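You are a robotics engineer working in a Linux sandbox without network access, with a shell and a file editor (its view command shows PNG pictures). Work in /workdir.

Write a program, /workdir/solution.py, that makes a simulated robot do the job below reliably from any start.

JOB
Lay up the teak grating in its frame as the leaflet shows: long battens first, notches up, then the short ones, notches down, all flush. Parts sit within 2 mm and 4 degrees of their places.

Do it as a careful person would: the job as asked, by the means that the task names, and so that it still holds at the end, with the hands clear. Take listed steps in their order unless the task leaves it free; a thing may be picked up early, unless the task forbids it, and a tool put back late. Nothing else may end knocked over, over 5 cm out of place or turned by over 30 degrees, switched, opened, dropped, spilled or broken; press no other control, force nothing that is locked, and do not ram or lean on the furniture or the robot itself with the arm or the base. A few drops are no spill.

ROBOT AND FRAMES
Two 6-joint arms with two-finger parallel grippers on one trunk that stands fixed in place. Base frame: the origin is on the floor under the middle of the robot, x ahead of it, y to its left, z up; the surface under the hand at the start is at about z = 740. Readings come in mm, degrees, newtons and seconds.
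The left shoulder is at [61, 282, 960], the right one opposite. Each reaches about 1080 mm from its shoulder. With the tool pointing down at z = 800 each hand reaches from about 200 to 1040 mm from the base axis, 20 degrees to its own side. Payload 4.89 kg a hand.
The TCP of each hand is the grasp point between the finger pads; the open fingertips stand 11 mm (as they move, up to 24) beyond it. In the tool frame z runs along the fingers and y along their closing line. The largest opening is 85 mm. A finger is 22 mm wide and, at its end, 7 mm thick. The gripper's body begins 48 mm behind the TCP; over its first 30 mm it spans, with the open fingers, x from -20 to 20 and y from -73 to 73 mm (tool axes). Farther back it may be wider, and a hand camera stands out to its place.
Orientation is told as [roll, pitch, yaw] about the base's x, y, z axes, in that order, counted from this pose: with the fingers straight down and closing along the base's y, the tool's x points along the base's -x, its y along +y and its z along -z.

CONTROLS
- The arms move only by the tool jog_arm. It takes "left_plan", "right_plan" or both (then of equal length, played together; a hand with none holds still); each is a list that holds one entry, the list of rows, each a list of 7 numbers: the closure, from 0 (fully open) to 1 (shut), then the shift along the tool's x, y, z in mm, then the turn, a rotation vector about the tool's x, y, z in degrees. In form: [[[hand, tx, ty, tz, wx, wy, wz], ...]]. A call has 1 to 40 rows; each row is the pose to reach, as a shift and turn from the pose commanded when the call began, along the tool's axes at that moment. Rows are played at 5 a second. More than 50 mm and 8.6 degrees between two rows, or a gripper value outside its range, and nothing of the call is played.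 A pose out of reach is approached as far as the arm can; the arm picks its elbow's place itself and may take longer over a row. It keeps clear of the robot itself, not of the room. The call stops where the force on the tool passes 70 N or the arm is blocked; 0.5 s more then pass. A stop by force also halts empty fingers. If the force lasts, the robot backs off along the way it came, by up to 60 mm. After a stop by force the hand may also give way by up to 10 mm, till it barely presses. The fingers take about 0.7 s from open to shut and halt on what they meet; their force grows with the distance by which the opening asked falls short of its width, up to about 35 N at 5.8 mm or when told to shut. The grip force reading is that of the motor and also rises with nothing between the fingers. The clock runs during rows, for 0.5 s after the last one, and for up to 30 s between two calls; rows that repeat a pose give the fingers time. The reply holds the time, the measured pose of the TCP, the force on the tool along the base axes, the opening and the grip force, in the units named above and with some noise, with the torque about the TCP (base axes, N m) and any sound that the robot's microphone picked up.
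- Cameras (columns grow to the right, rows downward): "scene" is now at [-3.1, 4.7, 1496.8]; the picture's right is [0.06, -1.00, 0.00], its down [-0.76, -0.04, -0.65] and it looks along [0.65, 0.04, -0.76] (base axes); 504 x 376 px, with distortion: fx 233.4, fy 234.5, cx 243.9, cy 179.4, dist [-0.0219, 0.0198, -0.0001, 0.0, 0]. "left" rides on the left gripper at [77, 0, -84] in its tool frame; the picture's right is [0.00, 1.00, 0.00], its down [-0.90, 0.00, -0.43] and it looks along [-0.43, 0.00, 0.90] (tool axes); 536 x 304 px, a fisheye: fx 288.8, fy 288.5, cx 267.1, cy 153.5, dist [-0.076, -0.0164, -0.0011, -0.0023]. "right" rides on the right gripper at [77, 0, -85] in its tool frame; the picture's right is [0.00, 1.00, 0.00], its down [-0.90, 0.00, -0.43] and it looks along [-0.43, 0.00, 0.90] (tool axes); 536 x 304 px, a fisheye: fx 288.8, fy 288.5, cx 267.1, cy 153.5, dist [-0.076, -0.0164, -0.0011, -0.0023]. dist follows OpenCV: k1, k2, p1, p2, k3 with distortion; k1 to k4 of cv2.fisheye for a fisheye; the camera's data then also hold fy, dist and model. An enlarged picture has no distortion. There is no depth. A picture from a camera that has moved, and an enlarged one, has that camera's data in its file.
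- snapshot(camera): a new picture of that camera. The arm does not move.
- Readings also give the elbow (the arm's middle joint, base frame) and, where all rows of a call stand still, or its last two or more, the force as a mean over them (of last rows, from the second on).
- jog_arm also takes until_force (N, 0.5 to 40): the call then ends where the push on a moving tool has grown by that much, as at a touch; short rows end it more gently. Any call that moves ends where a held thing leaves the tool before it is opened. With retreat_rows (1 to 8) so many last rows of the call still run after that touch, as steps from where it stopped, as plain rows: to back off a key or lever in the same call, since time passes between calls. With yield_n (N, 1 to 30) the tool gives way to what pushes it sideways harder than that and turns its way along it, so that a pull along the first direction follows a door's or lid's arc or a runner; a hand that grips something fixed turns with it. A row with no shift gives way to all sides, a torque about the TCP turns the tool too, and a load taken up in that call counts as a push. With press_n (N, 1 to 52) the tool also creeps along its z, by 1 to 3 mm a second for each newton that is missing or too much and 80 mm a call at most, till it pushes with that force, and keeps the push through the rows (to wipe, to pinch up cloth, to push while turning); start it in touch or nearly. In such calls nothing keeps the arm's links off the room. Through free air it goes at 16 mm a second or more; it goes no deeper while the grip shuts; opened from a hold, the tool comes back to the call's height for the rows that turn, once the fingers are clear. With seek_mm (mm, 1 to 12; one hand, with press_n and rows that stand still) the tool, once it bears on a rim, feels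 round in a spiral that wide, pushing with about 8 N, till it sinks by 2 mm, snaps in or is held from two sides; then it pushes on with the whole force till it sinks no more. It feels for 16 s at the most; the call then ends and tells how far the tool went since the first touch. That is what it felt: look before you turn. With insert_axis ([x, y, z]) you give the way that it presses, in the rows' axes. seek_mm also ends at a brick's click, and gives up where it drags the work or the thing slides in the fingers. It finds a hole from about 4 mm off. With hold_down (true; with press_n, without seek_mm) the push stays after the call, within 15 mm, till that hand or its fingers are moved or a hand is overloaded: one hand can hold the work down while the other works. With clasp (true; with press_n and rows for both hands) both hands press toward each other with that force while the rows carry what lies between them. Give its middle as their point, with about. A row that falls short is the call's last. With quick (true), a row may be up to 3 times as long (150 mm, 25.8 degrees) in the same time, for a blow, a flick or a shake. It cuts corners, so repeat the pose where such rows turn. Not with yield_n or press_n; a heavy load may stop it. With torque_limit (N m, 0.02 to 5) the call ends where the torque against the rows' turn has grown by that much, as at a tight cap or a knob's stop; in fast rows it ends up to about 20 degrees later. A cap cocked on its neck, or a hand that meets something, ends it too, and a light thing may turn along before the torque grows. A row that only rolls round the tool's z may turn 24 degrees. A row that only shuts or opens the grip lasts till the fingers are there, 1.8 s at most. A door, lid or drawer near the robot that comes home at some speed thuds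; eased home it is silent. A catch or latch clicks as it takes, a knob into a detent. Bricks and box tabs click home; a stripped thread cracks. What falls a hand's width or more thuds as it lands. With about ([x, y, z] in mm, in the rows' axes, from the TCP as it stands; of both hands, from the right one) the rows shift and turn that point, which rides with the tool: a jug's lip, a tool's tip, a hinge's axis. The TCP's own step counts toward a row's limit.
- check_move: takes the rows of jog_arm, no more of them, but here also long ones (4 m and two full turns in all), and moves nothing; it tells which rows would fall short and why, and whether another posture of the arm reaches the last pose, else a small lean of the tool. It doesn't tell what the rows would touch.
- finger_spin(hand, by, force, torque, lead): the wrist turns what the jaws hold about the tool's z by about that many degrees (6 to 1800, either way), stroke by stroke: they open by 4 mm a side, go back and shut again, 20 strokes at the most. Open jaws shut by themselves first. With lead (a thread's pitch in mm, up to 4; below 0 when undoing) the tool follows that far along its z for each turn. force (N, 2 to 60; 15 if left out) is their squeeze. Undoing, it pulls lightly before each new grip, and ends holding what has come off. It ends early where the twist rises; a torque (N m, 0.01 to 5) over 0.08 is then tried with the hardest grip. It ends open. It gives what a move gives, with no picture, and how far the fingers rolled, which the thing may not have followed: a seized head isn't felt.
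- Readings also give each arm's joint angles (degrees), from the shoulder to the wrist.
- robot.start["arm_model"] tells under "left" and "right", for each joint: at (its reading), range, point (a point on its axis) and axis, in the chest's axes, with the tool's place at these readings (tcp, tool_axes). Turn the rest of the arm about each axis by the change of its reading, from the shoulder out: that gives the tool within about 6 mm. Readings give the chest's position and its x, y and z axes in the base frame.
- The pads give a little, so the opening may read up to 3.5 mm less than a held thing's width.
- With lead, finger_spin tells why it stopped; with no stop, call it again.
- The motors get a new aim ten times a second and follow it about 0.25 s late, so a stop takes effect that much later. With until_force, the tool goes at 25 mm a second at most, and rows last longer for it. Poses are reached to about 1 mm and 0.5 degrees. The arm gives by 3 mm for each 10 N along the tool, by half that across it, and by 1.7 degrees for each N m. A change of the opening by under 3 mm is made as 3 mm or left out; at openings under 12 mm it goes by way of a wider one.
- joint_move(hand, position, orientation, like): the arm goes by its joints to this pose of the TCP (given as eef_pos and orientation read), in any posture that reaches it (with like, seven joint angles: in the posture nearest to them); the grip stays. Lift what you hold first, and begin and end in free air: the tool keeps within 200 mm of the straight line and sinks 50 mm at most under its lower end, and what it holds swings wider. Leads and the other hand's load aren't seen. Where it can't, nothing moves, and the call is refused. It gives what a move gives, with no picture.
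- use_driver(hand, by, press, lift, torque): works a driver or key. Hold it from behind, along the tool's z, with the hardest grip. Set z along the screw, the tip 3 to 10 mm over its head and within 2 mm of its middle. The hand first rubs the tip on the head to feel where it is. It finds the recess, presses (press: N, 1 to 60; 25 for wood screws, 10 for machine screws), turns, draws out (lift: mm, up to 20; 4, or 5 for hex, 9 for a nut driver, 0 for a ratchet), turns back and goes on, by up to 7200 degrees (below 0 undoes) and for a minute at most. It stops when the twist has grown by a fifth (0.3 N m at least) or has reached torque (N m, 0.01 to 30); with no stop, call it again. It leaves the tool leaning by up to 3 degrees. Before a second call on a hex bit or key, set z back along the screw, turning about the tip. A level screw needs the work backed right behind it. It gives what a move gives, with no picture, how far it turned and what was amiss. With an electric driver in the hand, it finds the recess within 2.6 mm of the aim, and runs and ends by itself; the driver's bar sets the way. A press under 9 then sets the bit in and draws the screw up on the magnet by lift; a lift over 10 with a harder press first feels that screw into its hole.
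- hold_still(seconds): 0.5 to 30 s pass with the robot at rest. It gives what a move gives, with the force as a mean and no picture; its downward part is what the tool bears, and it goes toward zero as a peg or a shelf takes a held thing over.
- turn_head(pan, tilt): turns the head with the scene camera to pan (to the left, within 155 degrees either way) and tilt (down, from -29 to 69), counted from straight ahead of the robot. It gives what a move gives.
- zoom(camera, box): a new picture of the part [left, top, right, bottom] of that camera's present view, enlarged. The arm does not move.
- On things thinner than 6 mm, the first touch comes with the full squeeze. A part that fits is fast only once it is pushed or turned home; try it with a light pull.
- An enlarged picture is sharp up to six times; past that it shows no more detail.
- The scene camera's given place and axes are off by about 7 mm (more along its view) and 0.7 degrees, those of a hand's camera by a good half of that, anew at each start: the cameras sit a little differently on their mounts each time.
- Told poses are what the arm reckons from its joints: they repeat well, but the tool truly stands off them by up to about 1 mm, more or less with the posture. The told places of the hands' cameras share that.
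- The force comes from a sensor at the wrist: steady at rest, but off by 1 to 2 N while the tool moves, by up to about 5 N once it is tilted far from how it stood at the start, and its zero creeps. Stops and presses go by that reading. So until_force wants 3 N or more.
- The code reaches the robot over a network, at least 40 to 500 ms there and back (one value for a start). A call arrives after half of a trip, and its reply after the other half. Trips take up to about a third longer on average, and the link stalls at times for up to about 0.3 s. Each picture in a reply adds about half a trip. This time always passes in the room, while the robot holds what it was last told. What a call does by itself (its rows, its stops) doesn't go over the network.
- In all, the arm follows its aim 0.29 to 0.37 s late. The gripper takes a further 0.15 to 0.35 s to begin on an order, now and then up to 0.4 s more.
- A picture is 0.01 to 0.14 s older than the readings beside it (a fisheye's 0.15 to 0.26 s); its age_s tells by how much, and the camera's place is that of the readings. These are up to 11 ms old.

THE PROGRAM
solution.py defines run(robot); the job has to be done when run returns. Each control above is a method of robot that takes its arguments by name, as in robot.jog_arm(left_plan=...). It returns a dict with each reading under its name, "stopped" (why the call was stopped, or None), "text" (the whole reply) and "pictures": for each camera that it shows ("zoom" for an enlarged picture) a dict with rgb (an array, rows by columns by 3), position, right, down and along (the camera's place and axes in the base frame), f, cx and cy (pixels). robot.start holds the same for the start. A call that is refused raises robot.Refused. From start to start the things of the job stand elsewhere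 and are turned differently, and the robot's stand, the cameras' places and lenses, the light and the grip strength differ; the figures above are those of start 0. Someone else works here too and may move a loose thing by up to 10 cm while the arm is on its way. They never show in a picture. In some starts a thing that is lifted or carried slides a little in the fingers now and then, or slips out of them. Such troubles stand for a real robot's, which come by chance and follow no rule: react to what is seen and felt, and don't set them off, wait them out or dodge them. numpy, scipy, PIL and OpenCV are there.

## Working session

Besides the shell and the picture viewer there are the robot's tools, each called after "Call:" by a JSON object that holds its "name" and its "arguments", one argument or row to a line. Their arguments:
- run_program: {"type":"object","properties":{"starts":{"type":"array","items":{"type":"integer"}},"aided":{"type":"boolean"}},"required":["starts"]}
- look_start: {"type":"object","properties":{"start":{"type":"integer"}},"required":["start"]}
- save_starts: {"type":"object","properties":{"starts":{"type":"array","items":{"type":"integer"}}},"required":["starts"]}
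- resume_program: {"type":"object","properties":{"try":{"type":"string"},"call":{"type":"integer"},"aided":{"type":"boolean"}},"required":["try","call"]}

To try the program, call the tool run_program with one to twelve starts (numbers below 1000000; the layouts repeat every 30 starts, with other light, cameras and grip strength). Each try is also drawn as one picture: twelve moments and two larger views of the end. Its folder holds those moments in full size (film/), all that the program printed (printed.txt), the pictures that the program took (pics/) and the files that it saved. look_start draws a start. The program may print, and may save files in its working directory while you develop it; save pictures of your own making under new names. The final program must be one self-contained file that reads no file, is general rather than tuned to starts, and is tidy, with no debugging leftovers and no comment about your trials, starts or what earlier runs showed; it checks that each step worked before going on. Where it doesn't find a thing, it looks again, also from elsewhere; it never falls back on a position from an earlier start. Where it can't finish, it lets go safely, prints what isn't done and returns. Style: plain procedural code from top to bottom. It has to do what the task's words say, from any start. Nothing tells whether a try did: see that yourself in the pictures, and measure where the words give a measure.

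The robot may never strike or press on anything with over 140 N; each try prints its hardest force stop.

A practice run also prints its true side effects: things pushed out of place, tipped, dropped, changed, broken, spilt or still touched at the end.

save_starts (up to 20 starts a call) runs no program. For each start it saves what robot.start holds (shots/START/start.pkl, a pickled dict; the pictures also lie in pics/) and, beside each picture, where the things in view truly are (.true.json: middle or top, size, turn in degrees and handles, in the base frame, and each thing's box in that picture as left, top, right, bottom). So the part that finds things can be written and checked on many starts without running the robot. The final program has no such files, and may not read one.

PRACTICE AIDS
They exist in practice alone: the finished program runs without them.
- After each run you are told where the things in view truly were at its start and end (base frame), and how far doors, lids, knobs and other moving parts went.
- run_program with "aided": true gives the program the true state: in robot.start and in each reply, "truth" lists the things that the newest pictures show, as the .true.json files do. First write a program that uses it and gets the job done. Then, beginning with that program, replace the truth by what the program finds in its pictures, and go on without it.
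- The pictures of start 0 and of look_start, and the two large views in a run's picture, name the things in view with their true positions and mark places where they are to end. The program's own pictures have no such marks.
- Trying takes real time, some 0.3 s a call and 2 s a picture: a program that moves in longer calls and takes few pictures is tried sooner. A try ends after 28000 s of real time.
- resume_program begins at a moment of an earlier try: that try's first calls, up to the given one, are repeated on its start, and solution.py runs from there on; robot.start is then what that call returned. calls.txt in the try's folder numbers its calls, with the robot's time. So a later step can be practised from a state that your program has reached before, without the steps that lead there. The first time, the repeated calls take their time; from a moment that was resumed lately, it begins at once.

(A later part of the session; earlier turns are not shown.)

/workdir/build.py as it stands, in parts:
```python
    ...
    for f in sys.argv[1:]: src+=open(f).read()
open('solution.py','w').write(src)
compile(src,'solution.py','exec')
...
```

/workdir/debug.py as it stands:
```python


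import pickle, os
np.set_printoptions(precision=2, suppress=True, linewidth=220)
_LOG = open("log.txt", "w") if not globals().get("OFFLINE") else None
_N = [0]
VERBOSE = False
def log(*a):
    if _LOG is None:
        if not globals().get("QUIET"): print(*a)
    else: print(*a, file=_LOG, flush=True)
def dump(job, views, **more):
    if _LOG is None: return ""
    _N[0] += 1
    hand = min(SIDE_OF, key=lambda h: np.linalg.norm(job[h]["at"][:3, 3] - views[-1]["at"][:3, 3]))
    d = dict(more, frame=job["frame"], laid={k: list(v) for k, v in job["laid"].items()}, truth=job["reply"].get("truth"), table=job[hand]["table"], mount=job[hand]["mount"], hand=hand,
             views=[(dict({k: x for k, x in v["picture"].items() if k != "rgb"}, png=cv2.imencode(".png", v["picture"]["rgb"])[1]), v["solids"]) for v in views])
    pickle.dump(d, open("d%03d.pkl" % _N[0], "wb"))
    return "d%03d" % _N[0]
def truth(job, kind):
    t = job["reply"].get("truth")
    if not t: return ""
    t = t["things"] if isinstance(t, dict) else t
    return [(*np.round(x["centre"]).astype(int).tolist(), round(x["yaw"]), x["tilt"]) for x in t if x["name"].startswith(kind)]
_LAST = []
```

View /workdir/view/a.png

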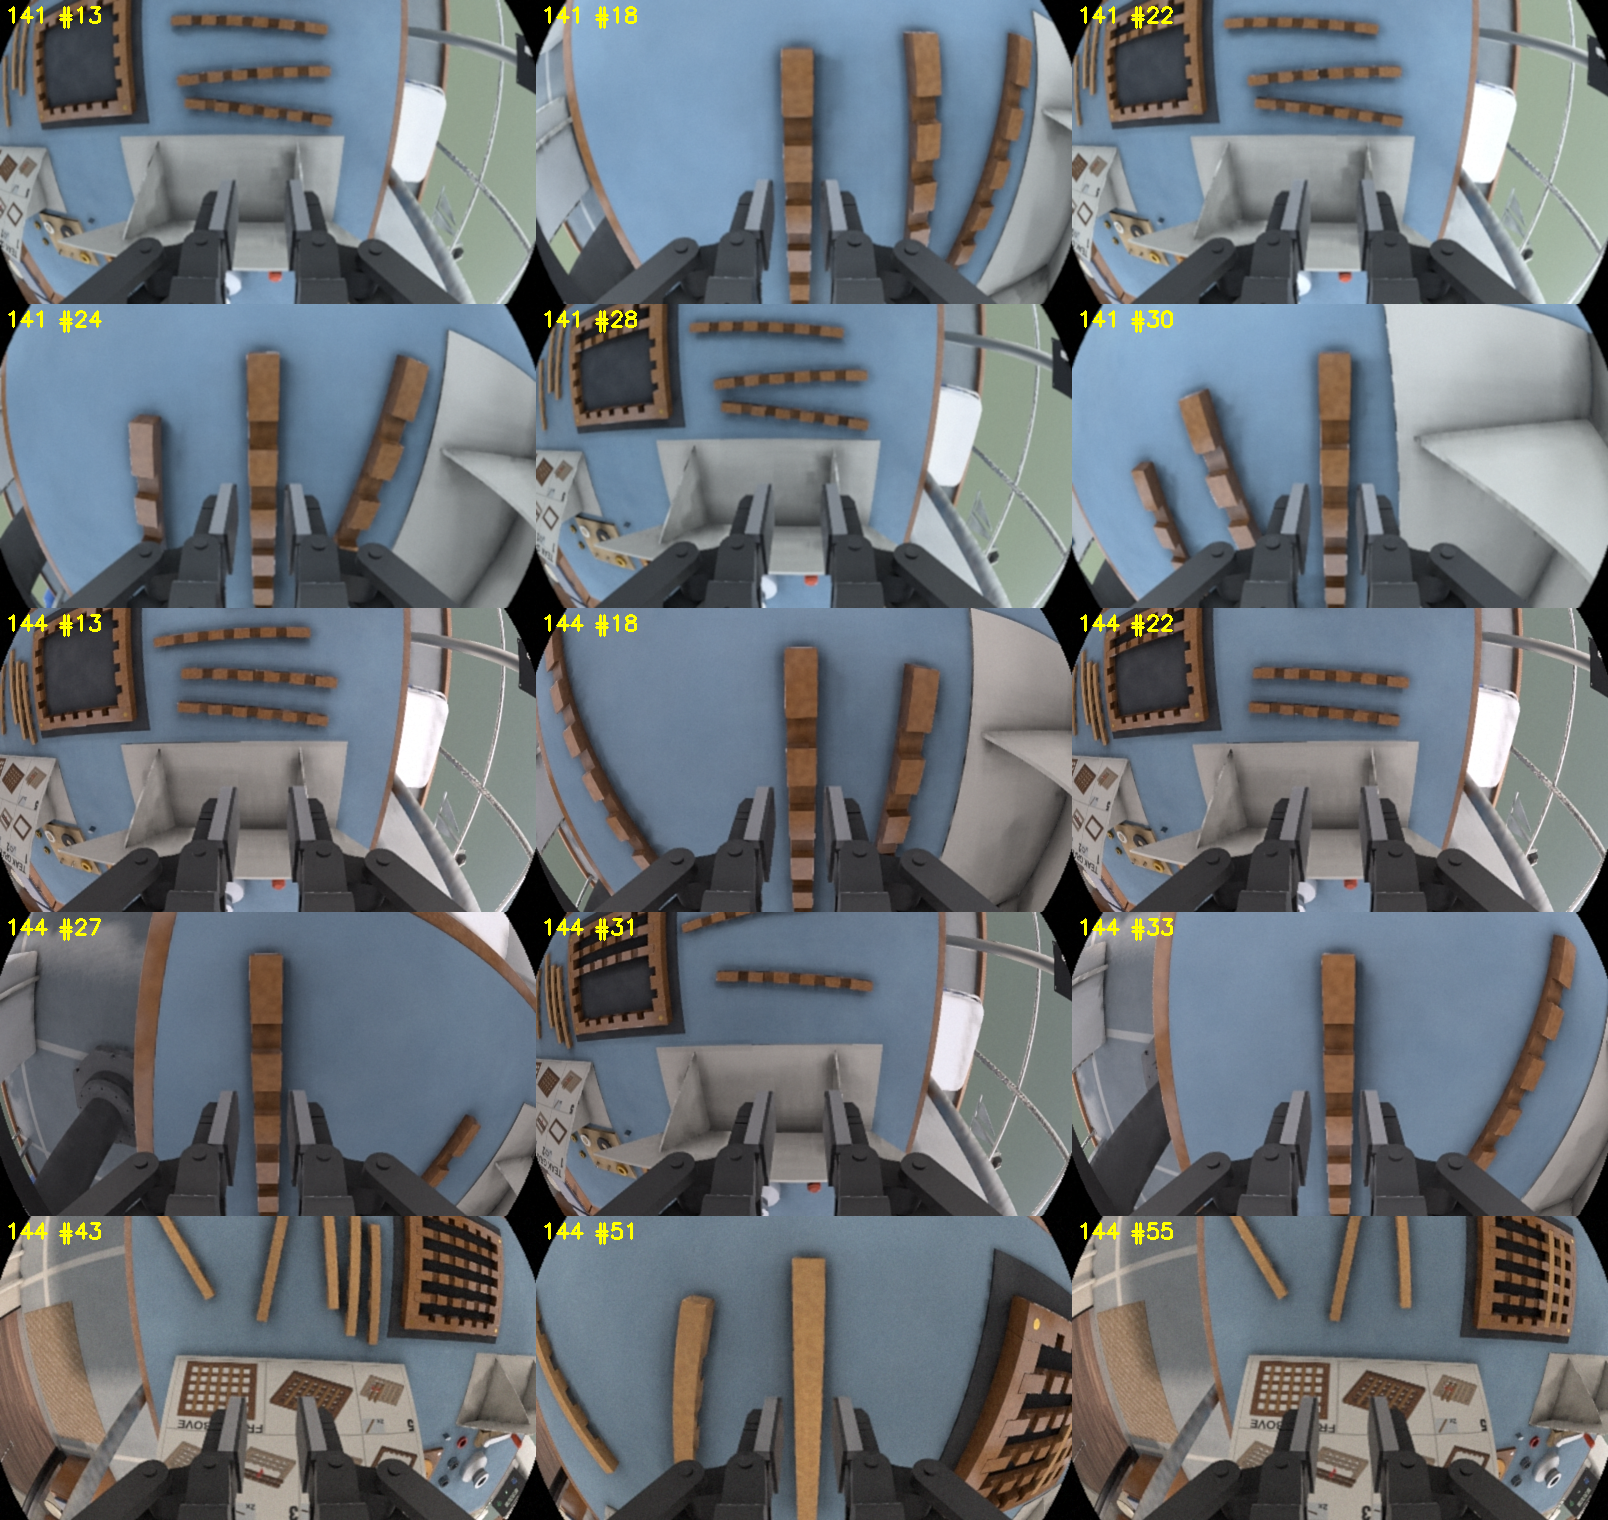

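View /workdir/view/b.png

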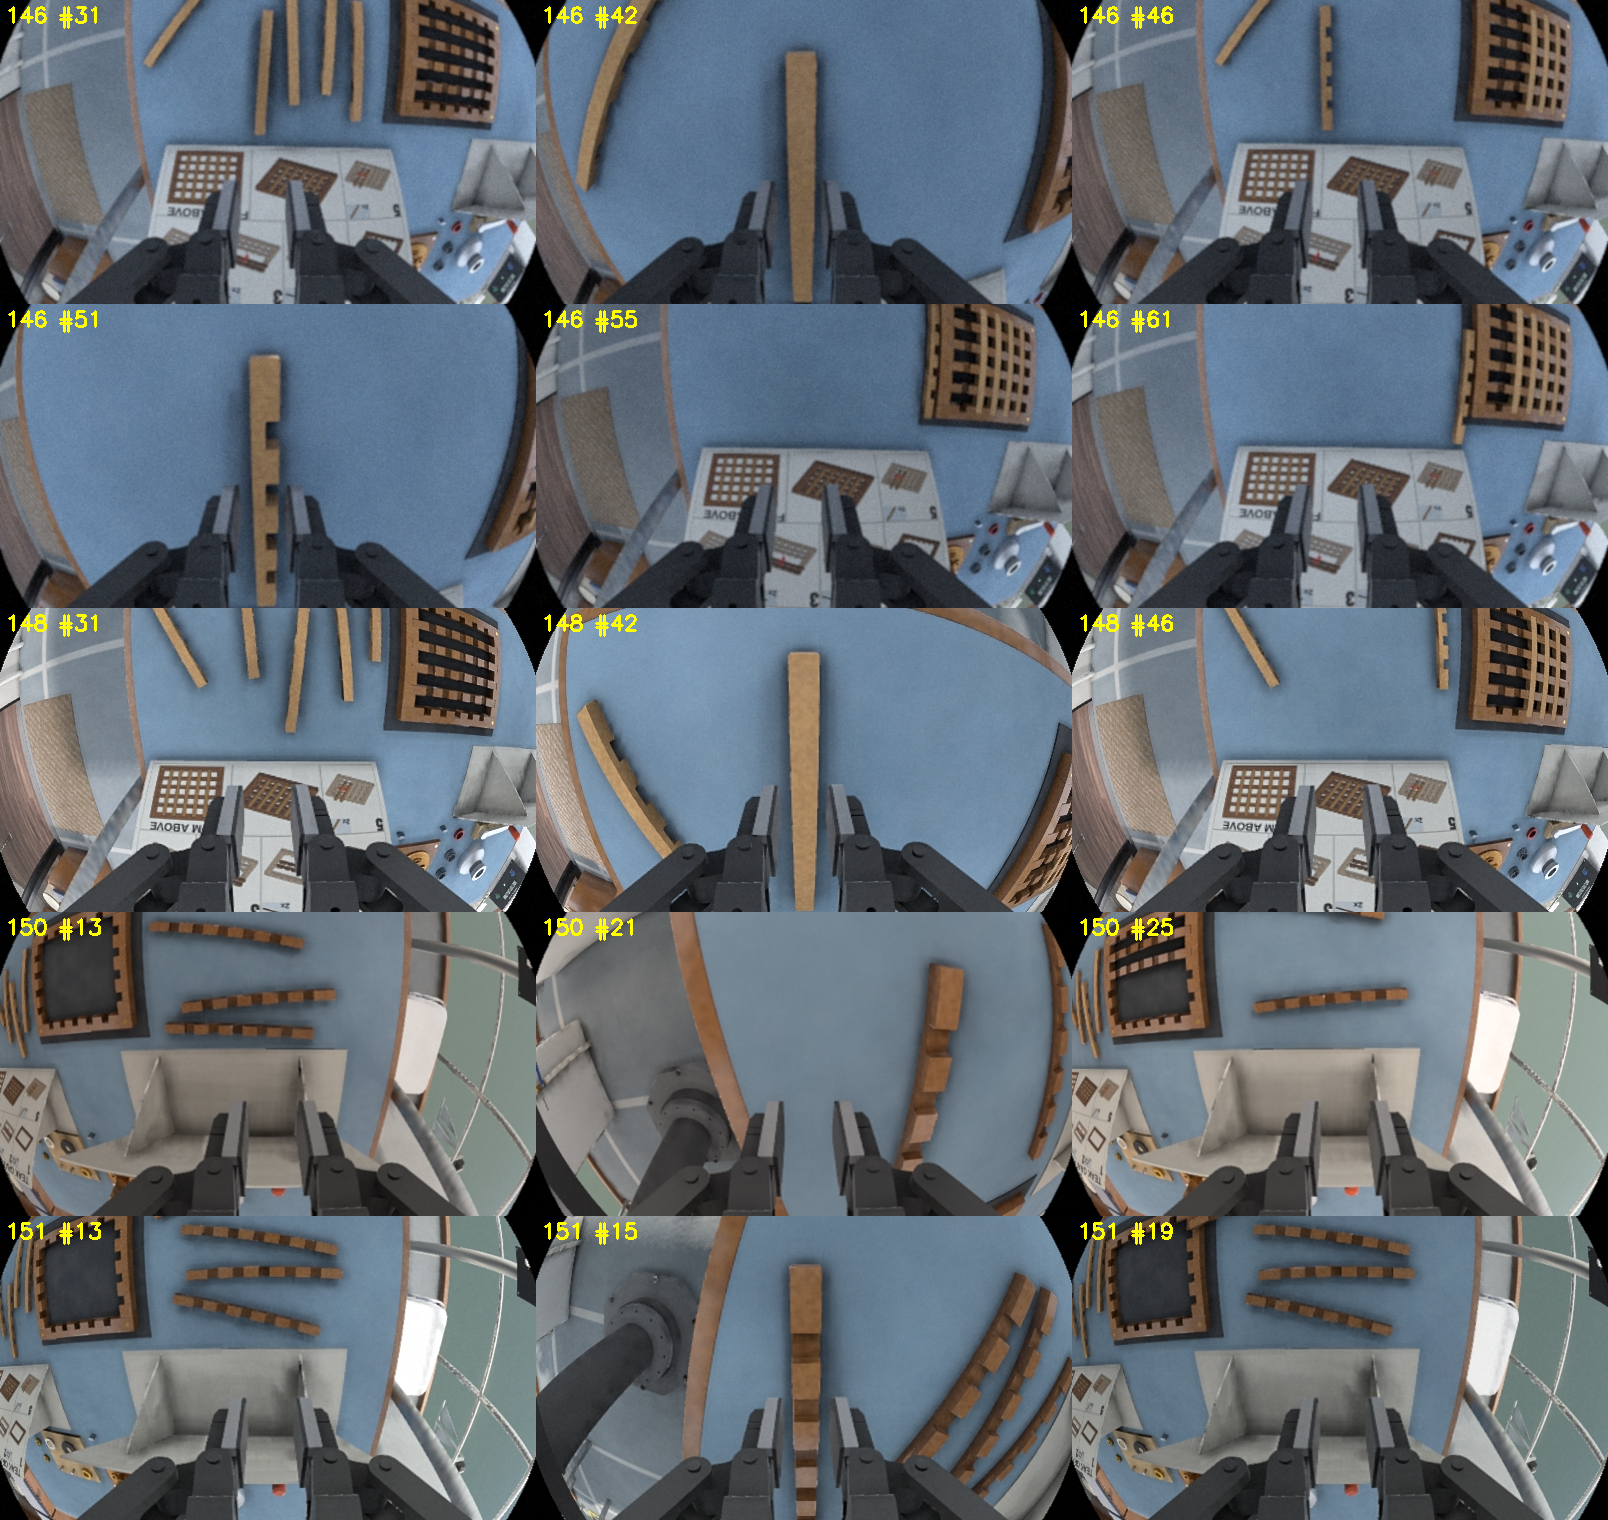

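View /workdir/view/c.png

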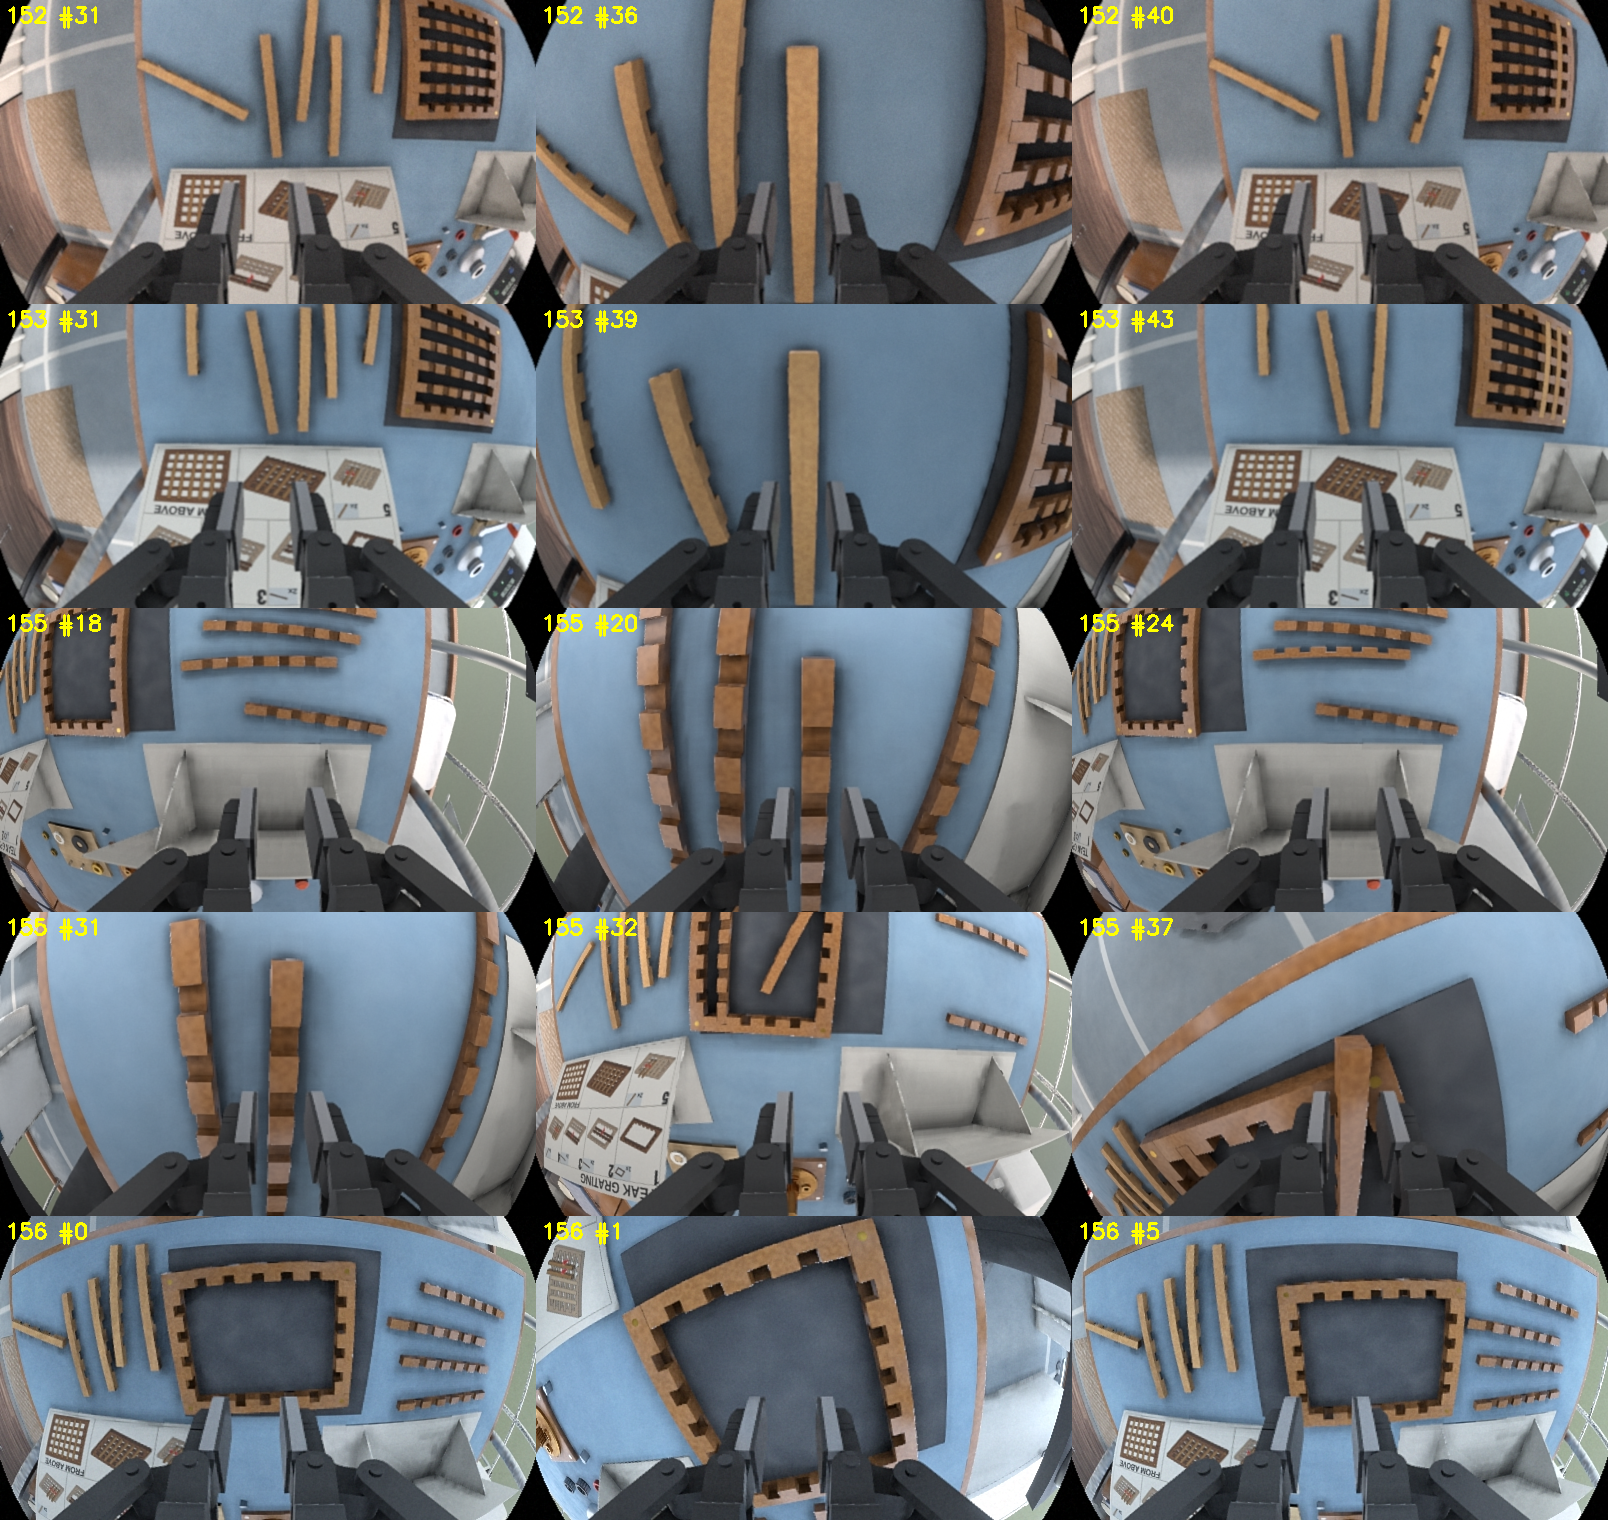

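```bash
cd /workdir && cat build.py; ls parts; python - <<'EOF'
import re
s=open('solution.py').read()
for m in re.finditer(r'\n+(?=# -{10}|def )',s):
    if len(m.group())!=3: print(len(m.group()), repr(s[m.end():m.end()+80]))
EOF
```

```text
import glob,sys,re
src=''.join(open(f).read() for f in sorted(glob.glob('parts/[a-z]_*.py')))
if len(sys.argv)>1 and sys.argv[1]=='final':
    src=''.join(l for l in src.splitlines(True) if not l.rstrip().endswith('#D'))
    src=re.sub(r'\n\n\n+(    )',r'\n\n\1',src)
else:
    src+=open('debug.py').read()
    for f in sys.argv[1:]: src+=open(f).read()
open('solution.py','w').write(src)
compile(src,'solution.py','exec')
print(len(src.splitlines()),'lines')
a_geom.py
b_vision.py
c_find.py
d_motion.py
e_job.py
2 'def pose(shift=(0, 0, 0), turn=(0, 0, 0)):\n    """A 4 x 4 pose from a shift (mm)'
2 'def lands(half, notches):\n    """The stretches of a bar that are left between it'
2 '# ---------------------------------------------------------------- pictures\n\ndef'
2 'def softened(picture, blur):\n    return cv2.GaussianBlur(picture["rgb"].astype(n'
2 'def pattern(kind):\n    """Patches (x, y, length, width) about a part\'s middle th'
2 'def told_pose(reply, hand):\n    roll, pitch, yaw = reply[hand + "_orientation"]\n'
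2 'def spot_frame(job):\n    """Look for the frame with the scene camera, turning th'
2 'def hold_at(offset, depth):\n    """A batten\'s pose in the tool\'s axes, held this'
2 'def bring(job, hand, goal):\n    """Carry the held batten low over the table to a'
2 'def lane_holding(job, hand, kind, batten):\n    """The free lane in which this ba'
2 'def prepare(job):\n    """Find the frame and get both hands\' measures on it."""\n '
```

```bash
cd /workdir && echo >> parts/a_geom.py && python build.py final && diff solution.py final_v6.py; cp solution.py final_v7.py; grep -n "    .*#D\|log(\|dump(" solution.py
```

```text
1218 lines
247d246
< 
420:    light = np.log(softened(view["picture"], 0.8)[..., 0] + 20)
```

Call:
{"name": "run_program", "arguments": {
  "starts": [157,158,159,160,161,162,163,164,165],
  "aided": false
}}

```text
start 157: the program ran to its end; ended at 708 s after 310 calls; force stops 0; side effects: none; picture: runs/034_start157/film.png
truly, at the start (base frame, mm): grating frame middle [705.0, -50.0, 754.0], turned -90.0 degrees; long batten middle [580.0, 293.0, 748.0], turned -71.0 degrees; long batten middle [686.0, 291.0, 748.0], turned -91.0 degrees; long batten middle [737.0, 336.0, 748.0], turned -94.0 degrees; long batten middle [812.0, 370.0, 748.0], turned -86.0 degrees; short batten middle [764.0, -273.0, 748.0], turned -2.0 degrees; short batten middle [719.0, -326.0, 748.0], turned -2.0 degrees; short batten middle [714.0, -366.0, 748.0], turned 3.0 degrees; short batten middle [683.0, -443.0, 748.0], turned -15.0 degrees; short batten middle [728.0, -512.0, 748.0], turned 178.0 degrees; leaflet middle [971.0, 250.0, 873.0], turned 90.0 degrees
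truly, at the end (base frame, mm): grating frame middle [706.0, -51.0, 754.0], turned -90.0 degrees; long batten middle [646.0, -51.0, 757.0], turned -90.0 degrees; long batten middle [686.0, -51.0, 757.0], turned -90.0 degrees; long batten middle [726.0, -51.0, 757.0], turned -90.0 degrees; long batten middle [766.0, -51.0, 757.0], turned -90.0 degrees; short batten middle [706.0, 29.0, 757.0], turned 0.0 degrees; short batten middle [706.0, -11.0, 757.0], turned 0.0 degrees; short batten middle [706.0, -51.0, 757.0], turned 0.0 degrees; short batten middle [706.0, -91.0, 757.0], turned 0.0 degrees; short batten middle [706.0, -131.0, 757.0], turned 180.0 degrees; leaflet middle [992.0, -391.0, 873.0], turned -92.0 degrees

start 158: the program ran to its end; ended at 576 s after 329 calls; force stops 0; side effects: none; picture: runs/034_start158/film.png
truly, at the start (base frame, mm): grating frame middle [705.0, 50.0, 754.0], turned -90.0 degrees; long batten middle [564.0, 362.0, 748.0], turned -89.0 degrees; long batten middle [653.0, 405.0, 748.0], turned -92.0 degrees; long batten middle [711.0, 369.0, 748.0], turned -95.0 degrees; long batten middle [787.0, 356.0, 748.0], turned -90.0 degrees; short batten middle [660.0, -136.0, 748.0], turned 3.0 degrees; short batten middle [738.0, -200.0, 748.0], turned -6.0 degrees; short batten middle [741.0, -280.0, 748.0], turned -177.0 degrees; short batten middle [731.0, -327.0, 748.0], turned 6.0 degrees; short batten middle [789.0, -456.0, 748.0], turned -58.0 degrees
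truly, at the end (base frame, mm): grating frame middle [707.0, 50.0, 754.0], turned -90.0 degrees; long batten middle [647.0, 49.0, 757.0], turned -90.0 degrees; long batten middle [727.0, 50.0, 757.0], turned -90.0 degrees; long batten middle [767.0, 50.0, 757.0], turned -90.0 degrees; long batten middle [687.0, 49.0, 757.0], turned -90.0 degrees; short batten middle [707.0, 129.0, 757.0], turned 0.0 degrees; short batten middle [707.0, 89.0, 757.0], turned 0.0 degrees; short batten middle [707.0, 49.0, 757.0], turned -180.0 degrees; short batten middle [707.0, 9.0, 757.0], turned 0.0 degrees; short batten middle [708.0, -30.0, 757.0], turned 0.0 degrees; leaflet middle [982.0, -279.0, 873.0], turned -92.0 degrees

start 159: the program ran to its end; ended at 738 s after 380 calls; force stops 0; side effects: none; picture: runs/034_start159/film.png
truly, at the start (base frame, mm): grating frame middle [505.0, 50.0, 754.0], turned -90.0 degrees; long batten middle [400.0, 448.0, 748.0], turned -111.0 degrees; long batten middle [498.0, 350.0, 748.0], turned -93.0 degrees; long batten middle [561.0, 386.0, 748.0], turned -78.0 degrees; long batten middle [634.0, 408.0, 748.0], turned 96.0 degrees; short batten middle [455.0, -153.0, 748.0], turned 2.0 degrees; short batten middle [513.0, -225.0, 748.0], turned 176.0 degrees; short batten middle [529.0, -268.0, 748.0], turned 3.0 degrees; short batten middle [508.0, -324.0, 748.0], turned -3.0 degrees; short batten middle [467.0, -455.0, 748.0], turned -67.0 degrees; leaflet middle [771.0, 350.0, 873.0], turned 90.0 degrees; leaflet middle [769.0, -313.0, 873.0], turned -92.0 degrees; winch drum middle [1045.0, 310.0, 784.0], turned 90.0 degrees
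truly, at the end (base frame, mm): grating frame middle [506.0, 49.0, 754.0], turned -90.0 degrees; long batten middle [526.0, 49.0, 757.0], turned -90.0 degrees; long batten middle [446.0, 48.0, 757.0], turned -90.0 degrees; long batten middle [486.0, 49.0, 757.0], turned -90.0 degrees; long batten middle [566.0, 49.0, 757.0], turned 90.0 degrees; short batten middle [505.0, 129.0, 757.0], turned 0.0 degrees; short batten middle [506.0, 89.0, 757.0], turned -180.0 degrees; short batten middle [506.0, 49.0, 757.0], turned 0.0 degrees; short batten middle [506.0, 9.0, 757.0], turned 0.0 degrees; short batten middle [506.0, -31.0, 757.0], turned -180.0 degrees; leaflet middle [769.0, -313.0, 873.0], turned -92.0 degrees

start 160: the program ran to its end; ended at 814 s after 386 calls; force stops 0; side effects: none; picture: runs/034_start160/film.png
truly, at the start (base frame, mm): grating frame middle [550.0, -36.0, 754.0], turned -94.0 degrees; long batten middle [473.0, 277.0, 748.0], turned -91.0 degrees; long batten middle [541.0, 284.0, 748.0], turned -92.0 degrees; long batten middle [591.0, 264.0, 748.0], turned -92.0 degrees; long batten middle [651.0, 321.0, 748.0], turned 86.0 degrees; short batten middle [595.0, -255.0, 748.0], turned -3.0 degrees; short batten middle [502.0, -322.0, 748.0], turned 175.0 degrees; short batten middle [588.0, -380.0, 748.0], turned 3.0 degrees; short batten middle [567.0, -417.0, 748.0], turned 0.0 degrees; short batten middle [595.0, -510.0, 748.0], turned 9.0 degrees; leaflet middle [813.0, -365.0, 873.0], turned -90.0 degrees; leaflet middle [821.0, 250.0, 873.0], turned 90.0 degrees
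truly, at the end (base frame, mm): grating frame middle [551.0, -37.0, 754.0], turned -94.0 degrees; long batten middle [491.0, -33.0, 757.0], turned -94.0 degrees; long batten middle [571.0, -39.0, 757.0], turned -94.0 degrees; long batten middle [531.0, -36.0, 757.0], turned -94.0 degrees; long batten middle [611.0, -42.0, 757.0], turned 86.0 degrees; short batten middle [557.0, 42.0, 757.0], turned -4.0 degrees; short batten middle [554.0, 2.0, 757.0], turned 176.0 degrees; short batten middle [551.0, -38.0, 757.0], turned -4.0 degrees; short batten middle [545.0, -117.0, 757.0], turned -4.0 degrees; short batten middle [548.0, -77.0, 757.0], turned -4.0 degrees; leaflet middle [813.0, -365.0, 873.0], turned -90.0 degrees

start 161: the program ran to its end; ended at 694 s after 335 calls; force stops 0; side effects: none; picture: runs/034_start161/film.png
truly, at the start (base frame, mm): grating frame middle [568.0, 108.0, 754.0], turned 85.0 degrees; long batten middle [531.0, 429.0, 748.0], turned 90.0 degrees; long batten middle [579.0, 418.0, 748.0], turned -96.0 degrees; long batten middle [658.0, 437.0, 748.0], turned -91.0 degrees; long batten middle [732.0, 406.0, 748.0], turned -86.0 degrees; short batten middle [521.0, -120.0, 748.0], turned -176.0 degrees; short batten middle [606.0, -164.0, 748.0], turned -1.0 degrees; short batten middle [638.0, -206.0, 748.0], turned 3.0 degrees; short batten middle [528.0, -271.0, 748.0], turned 5.0 degrees; short batten middle [683.0, -381.0, 748.0], turned -88.0 degrees; leaflet middle [884.0, -249.0, 873.0], turned -86.0 degrees; leaflet middle [871.0, 400.0, 873.0], turned 90.0 degrees; winch pawl middle [995.0, 34.0, 750.0], turned 90.0 degrees
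truly, at the end (base frame, mm): grating frame middle [630.0, 85.0, 754.0], turned 85.0 degrees; long batten middle [650.0, 83.0, 757.0], turned 85.0 degrees; long batten middle [610.0, 86.0, 757.0], turned -95.0 degrees; long batten middle [690.0, 80.0, 757.0], turned -94.0 degrees; long batten middle [570.0, 89.0, 757.0], turned -95.0 degrees; short batten middle [636.0, 164.0, 757.0], turned 175.0 degrees; short batten middle [633.0, 124.0, 757.0], turned -5.0 degrees; short batten middle [630.0, 84.0, 757.0], turned -5.0 degrees; short batten middle [627.0, 45.0, 757.0], turned -5.0 degrees; short batten middle [624.0, 5.0, 757.0], turned 175.0 degrees; leaflet middle [884.0, -249.0, 873.0], turned -86.0 degrees; leaflet middle [871.0, 400.0, 873.0], turned 90.0 degrees

start 162: the program ran to its end; ended at 722 s after 410 calls; force stops 0; side effects: none; picture: runs/034_start162/film.png
truly, at the start (base frame, mm): grating frame middle [655.0, 0.0, 754.0], turned -90.0 degrees; long batten middle [535.0, 418.0, 748.0], turned 68.0 degrees; long batten middle [634.0, 343.0, 748.0], turned -81.0 degrees; long batten middle [747.0, 367.0, 748.0], turned -89.0 degrees; long batten middle [794.0, 338.0, 748.0], turned -88.0 degrees; short batten middle [599.0, -196.0, 748.0], turned -4.0 degrees; short batten middle [658.0, -267.0, 748.0], turned -1.0 degrees; short batten middle [716.0, -313.0, 748.0], turned 174.0 degrees; short batten middle [705.0, -385.0, 748.0], turned -12.0 degrees; short batten middle [626.0, -510.0, 748.0], turned -44.0 degrees; leaflet middle [921.0, 300.0, 873.0], turned 90.0 degrees; leaflet middle [944.0, -382.0, 873.0], turned -92.0 degrees
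truly, at the end (base frame, mm): grating frame middle [656.0, -1.0, 754.0], turned -90.0 degrees; long batten middle [636.0, -1.0, 757.0], turned 90.0 degrees; long batten middle [716.0, -1.0, 757.0], turned 90.0 degrees; long batten middle [676.0, -1.0, 757.0], turned 90.0 degrees; long batten middle [596.0, -1.0, 757.0], turned -90.0 degrees; short batten middle [656.0, 79.0, 757.0], turned 0.0 degrees; short batten middle [656.0, 39.0, 757.0], turned 0.0 degrees; short batten middle [656.0, -1.0, 757.0], turned 180.0 degrees; short batten middle [656.0, -41.0, 757.0], turned 0.0 degrees; short batten middle [656.0, -81.0, 757.0], turned 0.0 degrees; leaflet middle [944.0, -382.0, 873.0], turned -92.0 degrees

start 163: the program ran to its end; ended at 667 s after 310 calls; force stops 0; side effects: none; picture: runs/034_start163/film.png
truly, at the start (base frame, mm): grating frame middle [605.0, 50.0, 754.0], turned -90.0 degrees; long batten middle [504.0, 392.0, 748.0], turned -92.0 degrees; long batten middle [565.0, 388.0, 748.0], turned -91.0 degrees; long batten middle [625.0, 373.0, 748.0], turned -98.0 degrees; long batten middle [733.0, 367.0, 748.0], turned -85.0 degrees; short batten middle [762.0, -112.0, 748.0], turned -93.0 degrees; short batten middle [551.0, -158.0, 748.0], turned 4.0 degrees; short batten middle [648.0, -247.0, 748.0], turned 2.0 degrees; short batten middle [678.0, -348.0, 748.0], turned -6.0 degrees; short batten middle [568.0, -456.0, 748.0], turned -171.0 degrees; leaflet middle [871.0, 350.0, 873.0], turned 90.0 degrees; leaflet middle [902.0, -301.0, 873.0], turned -91.0 degrees
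truly, at the end (base frame, mm): grating frame middle [605.0, 50.0, 754.0], turned -90.0 degrees; long batten middle [585.0, 49.0, 757.0], turned -90.0 degrees; long batten middle [625.0, 50.0, 757.0], turned -90.0 degrees; long batten middle [545.0, 50.0, 757.0], turned -90.0 degrees; long batten middle [665.0, 50.0, 757.0], turned -90.0 degrees; short batten middle [605.0, 90.0, 757.0], turned -180.0 degrees; short batten middle [605.0, 130.0, 757.0], turned 0.0 degrees; short batten middle [605.0, 50.0, 757.0], turned 0.0 degrees; short batten middle [606.0, 10.0, 757.0], turned 0.0 degrees; short batten middle [606.0, -30.0, 757.0], turned -180.0 degrees

start 164: the program ran to its end; ended at 684 s after 313 calls; force stops 0; side effects: none; picture: runs/034_start164/film.png
truly, at the start (base frame, mm): grating frame middle [508.0, 75.0, 754.0], turned 88.0 degrees; long batten middle [458.0, 377.0, 748.0], turned 75.0 degrees; long batten middle [539.0, 401.0, 748.0], turned -98.0 degrees; long batten middle [601.0, 365.0, 748.0], turned -85.0 degrees; long batten middle [683.0, 357.0, 748.0], turned -95.0 degrees; short batten middle [487.0, -154.0, 748.0], turned 10.0 degrees; short batten middle [507.0, -218.0, 748.0], turned 0.0 degrees; short batten middle [516.0, -292.0, 748.0], turned 2.0 degrees; short batten middle [654.0, -380.0, 748.0], turned 91.0 degrees; short batten middle [529.0, -457.0, 748.0], turned -149.0 degrees; leaflet middle [821.0, 350.0, 873.0], turned 90.0 degrees; leaflet middle [824.0, -327.0, 873.0], turned -93.0 degrees
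truly, at the end (base frame, mm): grating frame middle [507.0, 75.0, 754.0], turned 89.0 degrees; long batten middle [447.0, 76.0, 757.0], turned 89.0 degrees; long batten middle [527.0, 74.0, 757.0], turned -91.0 degrees; long batten middle [487.0, 75.0, 757.0], turned -91.0 degrees; long batten middle [567.0, 73.0, 757.0], turned -91.0 degrees; short batten middle [509.0, 155.0, 757.0], turned -1.0 degrees; short batten middle [508.0, 115.0, 757.0], turned -1.0 degrees; short batten middle [507.0, 75.0, 757.0], turned -1.0 degrees; short batten middle [506.0, -5.0, 757.0], turned -1.0 degrees; short batten middle [507.0, 35.0, 757.0], turned 179.0 degrees

start 165: the program ran to its end; ended at 649 s after 357 calls; force stops 0; side effects: none; picture: runs/034_start165/film.png
truly, at the start (base frame, mm): grating frame middle [705.0, 22.0, 754.0], turned 99.0 degrees; long batten middle [586.0, 397.0, 748.0], turned 70.0 degrees; long batten middle [675.0, 335.0, 748.0], turned -94.0 degrees; long batten middle [752.0, 351.0, 748.0], turned -95.0 degrees; long batten middle [824.0, 329.0, 748.0], turned -101.0 degrees; short batten middle [663.0, -213.0, 748.0], turned 0.0 degrees; short batten middle [744.0, -261.0, 748.0], turned 1.0 degrees; short batten middle [609.0, -320.0, 748.0], turned 8.0 degrees; short batten middle [720.0, -369.0, 748.0], turned 1.0 degrees; short batten middle [777.0, -487.0, 748.0], turned 54.0 degrees; leaflet middle [968.0, -367.0, 873.0], turned -92.0 degrees
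truly, at the end (base frame, mm): grating frame middle [706.0, 22.0, 754.0], turned 99.0 degrees; long batten middle [686.0, 19.0, 757.0], turned 99.0 degrees; long batten middle [765.0, 32.0, 757.0], turned -81.0 degrees; long batten middle [726.0, 26.0, 757.0], turned 99.0 degrees; long batten middle [647.0, 13.0, 757.0], turned -81.0 degrees; short batten middle [693.0, 101.0, 757.0], turned 9.0 degrees; short batten middle [700.0, 62.0, 757.0], turned 9.0 degrees; short batten middle [706.0, 22.0, 757.0], turned 9.0 degrees; short batten middle [712.0, -17.0, 757.0], turned 9.0 degrees; short batten middle [719.0, -56.0, 757.0], turned 9.0 degrees; leaflet middle [968.0, -367.0, 873.0], turned -92.0 degrees
```

```bash
cd /workdir && cmp solution.py final_v7.py && cmp solution.py runs/034_start165/solution.py && echo intact; ls runs | tail -12; cat runs/034_*/printed.txt | wc -c
```

```text
intact
033_start154
033_start155
033_start156
034_start157
034_start158
034_start159
034_start160
034_start161
034_start162
034_start163
034_start164
034_start165
0
```

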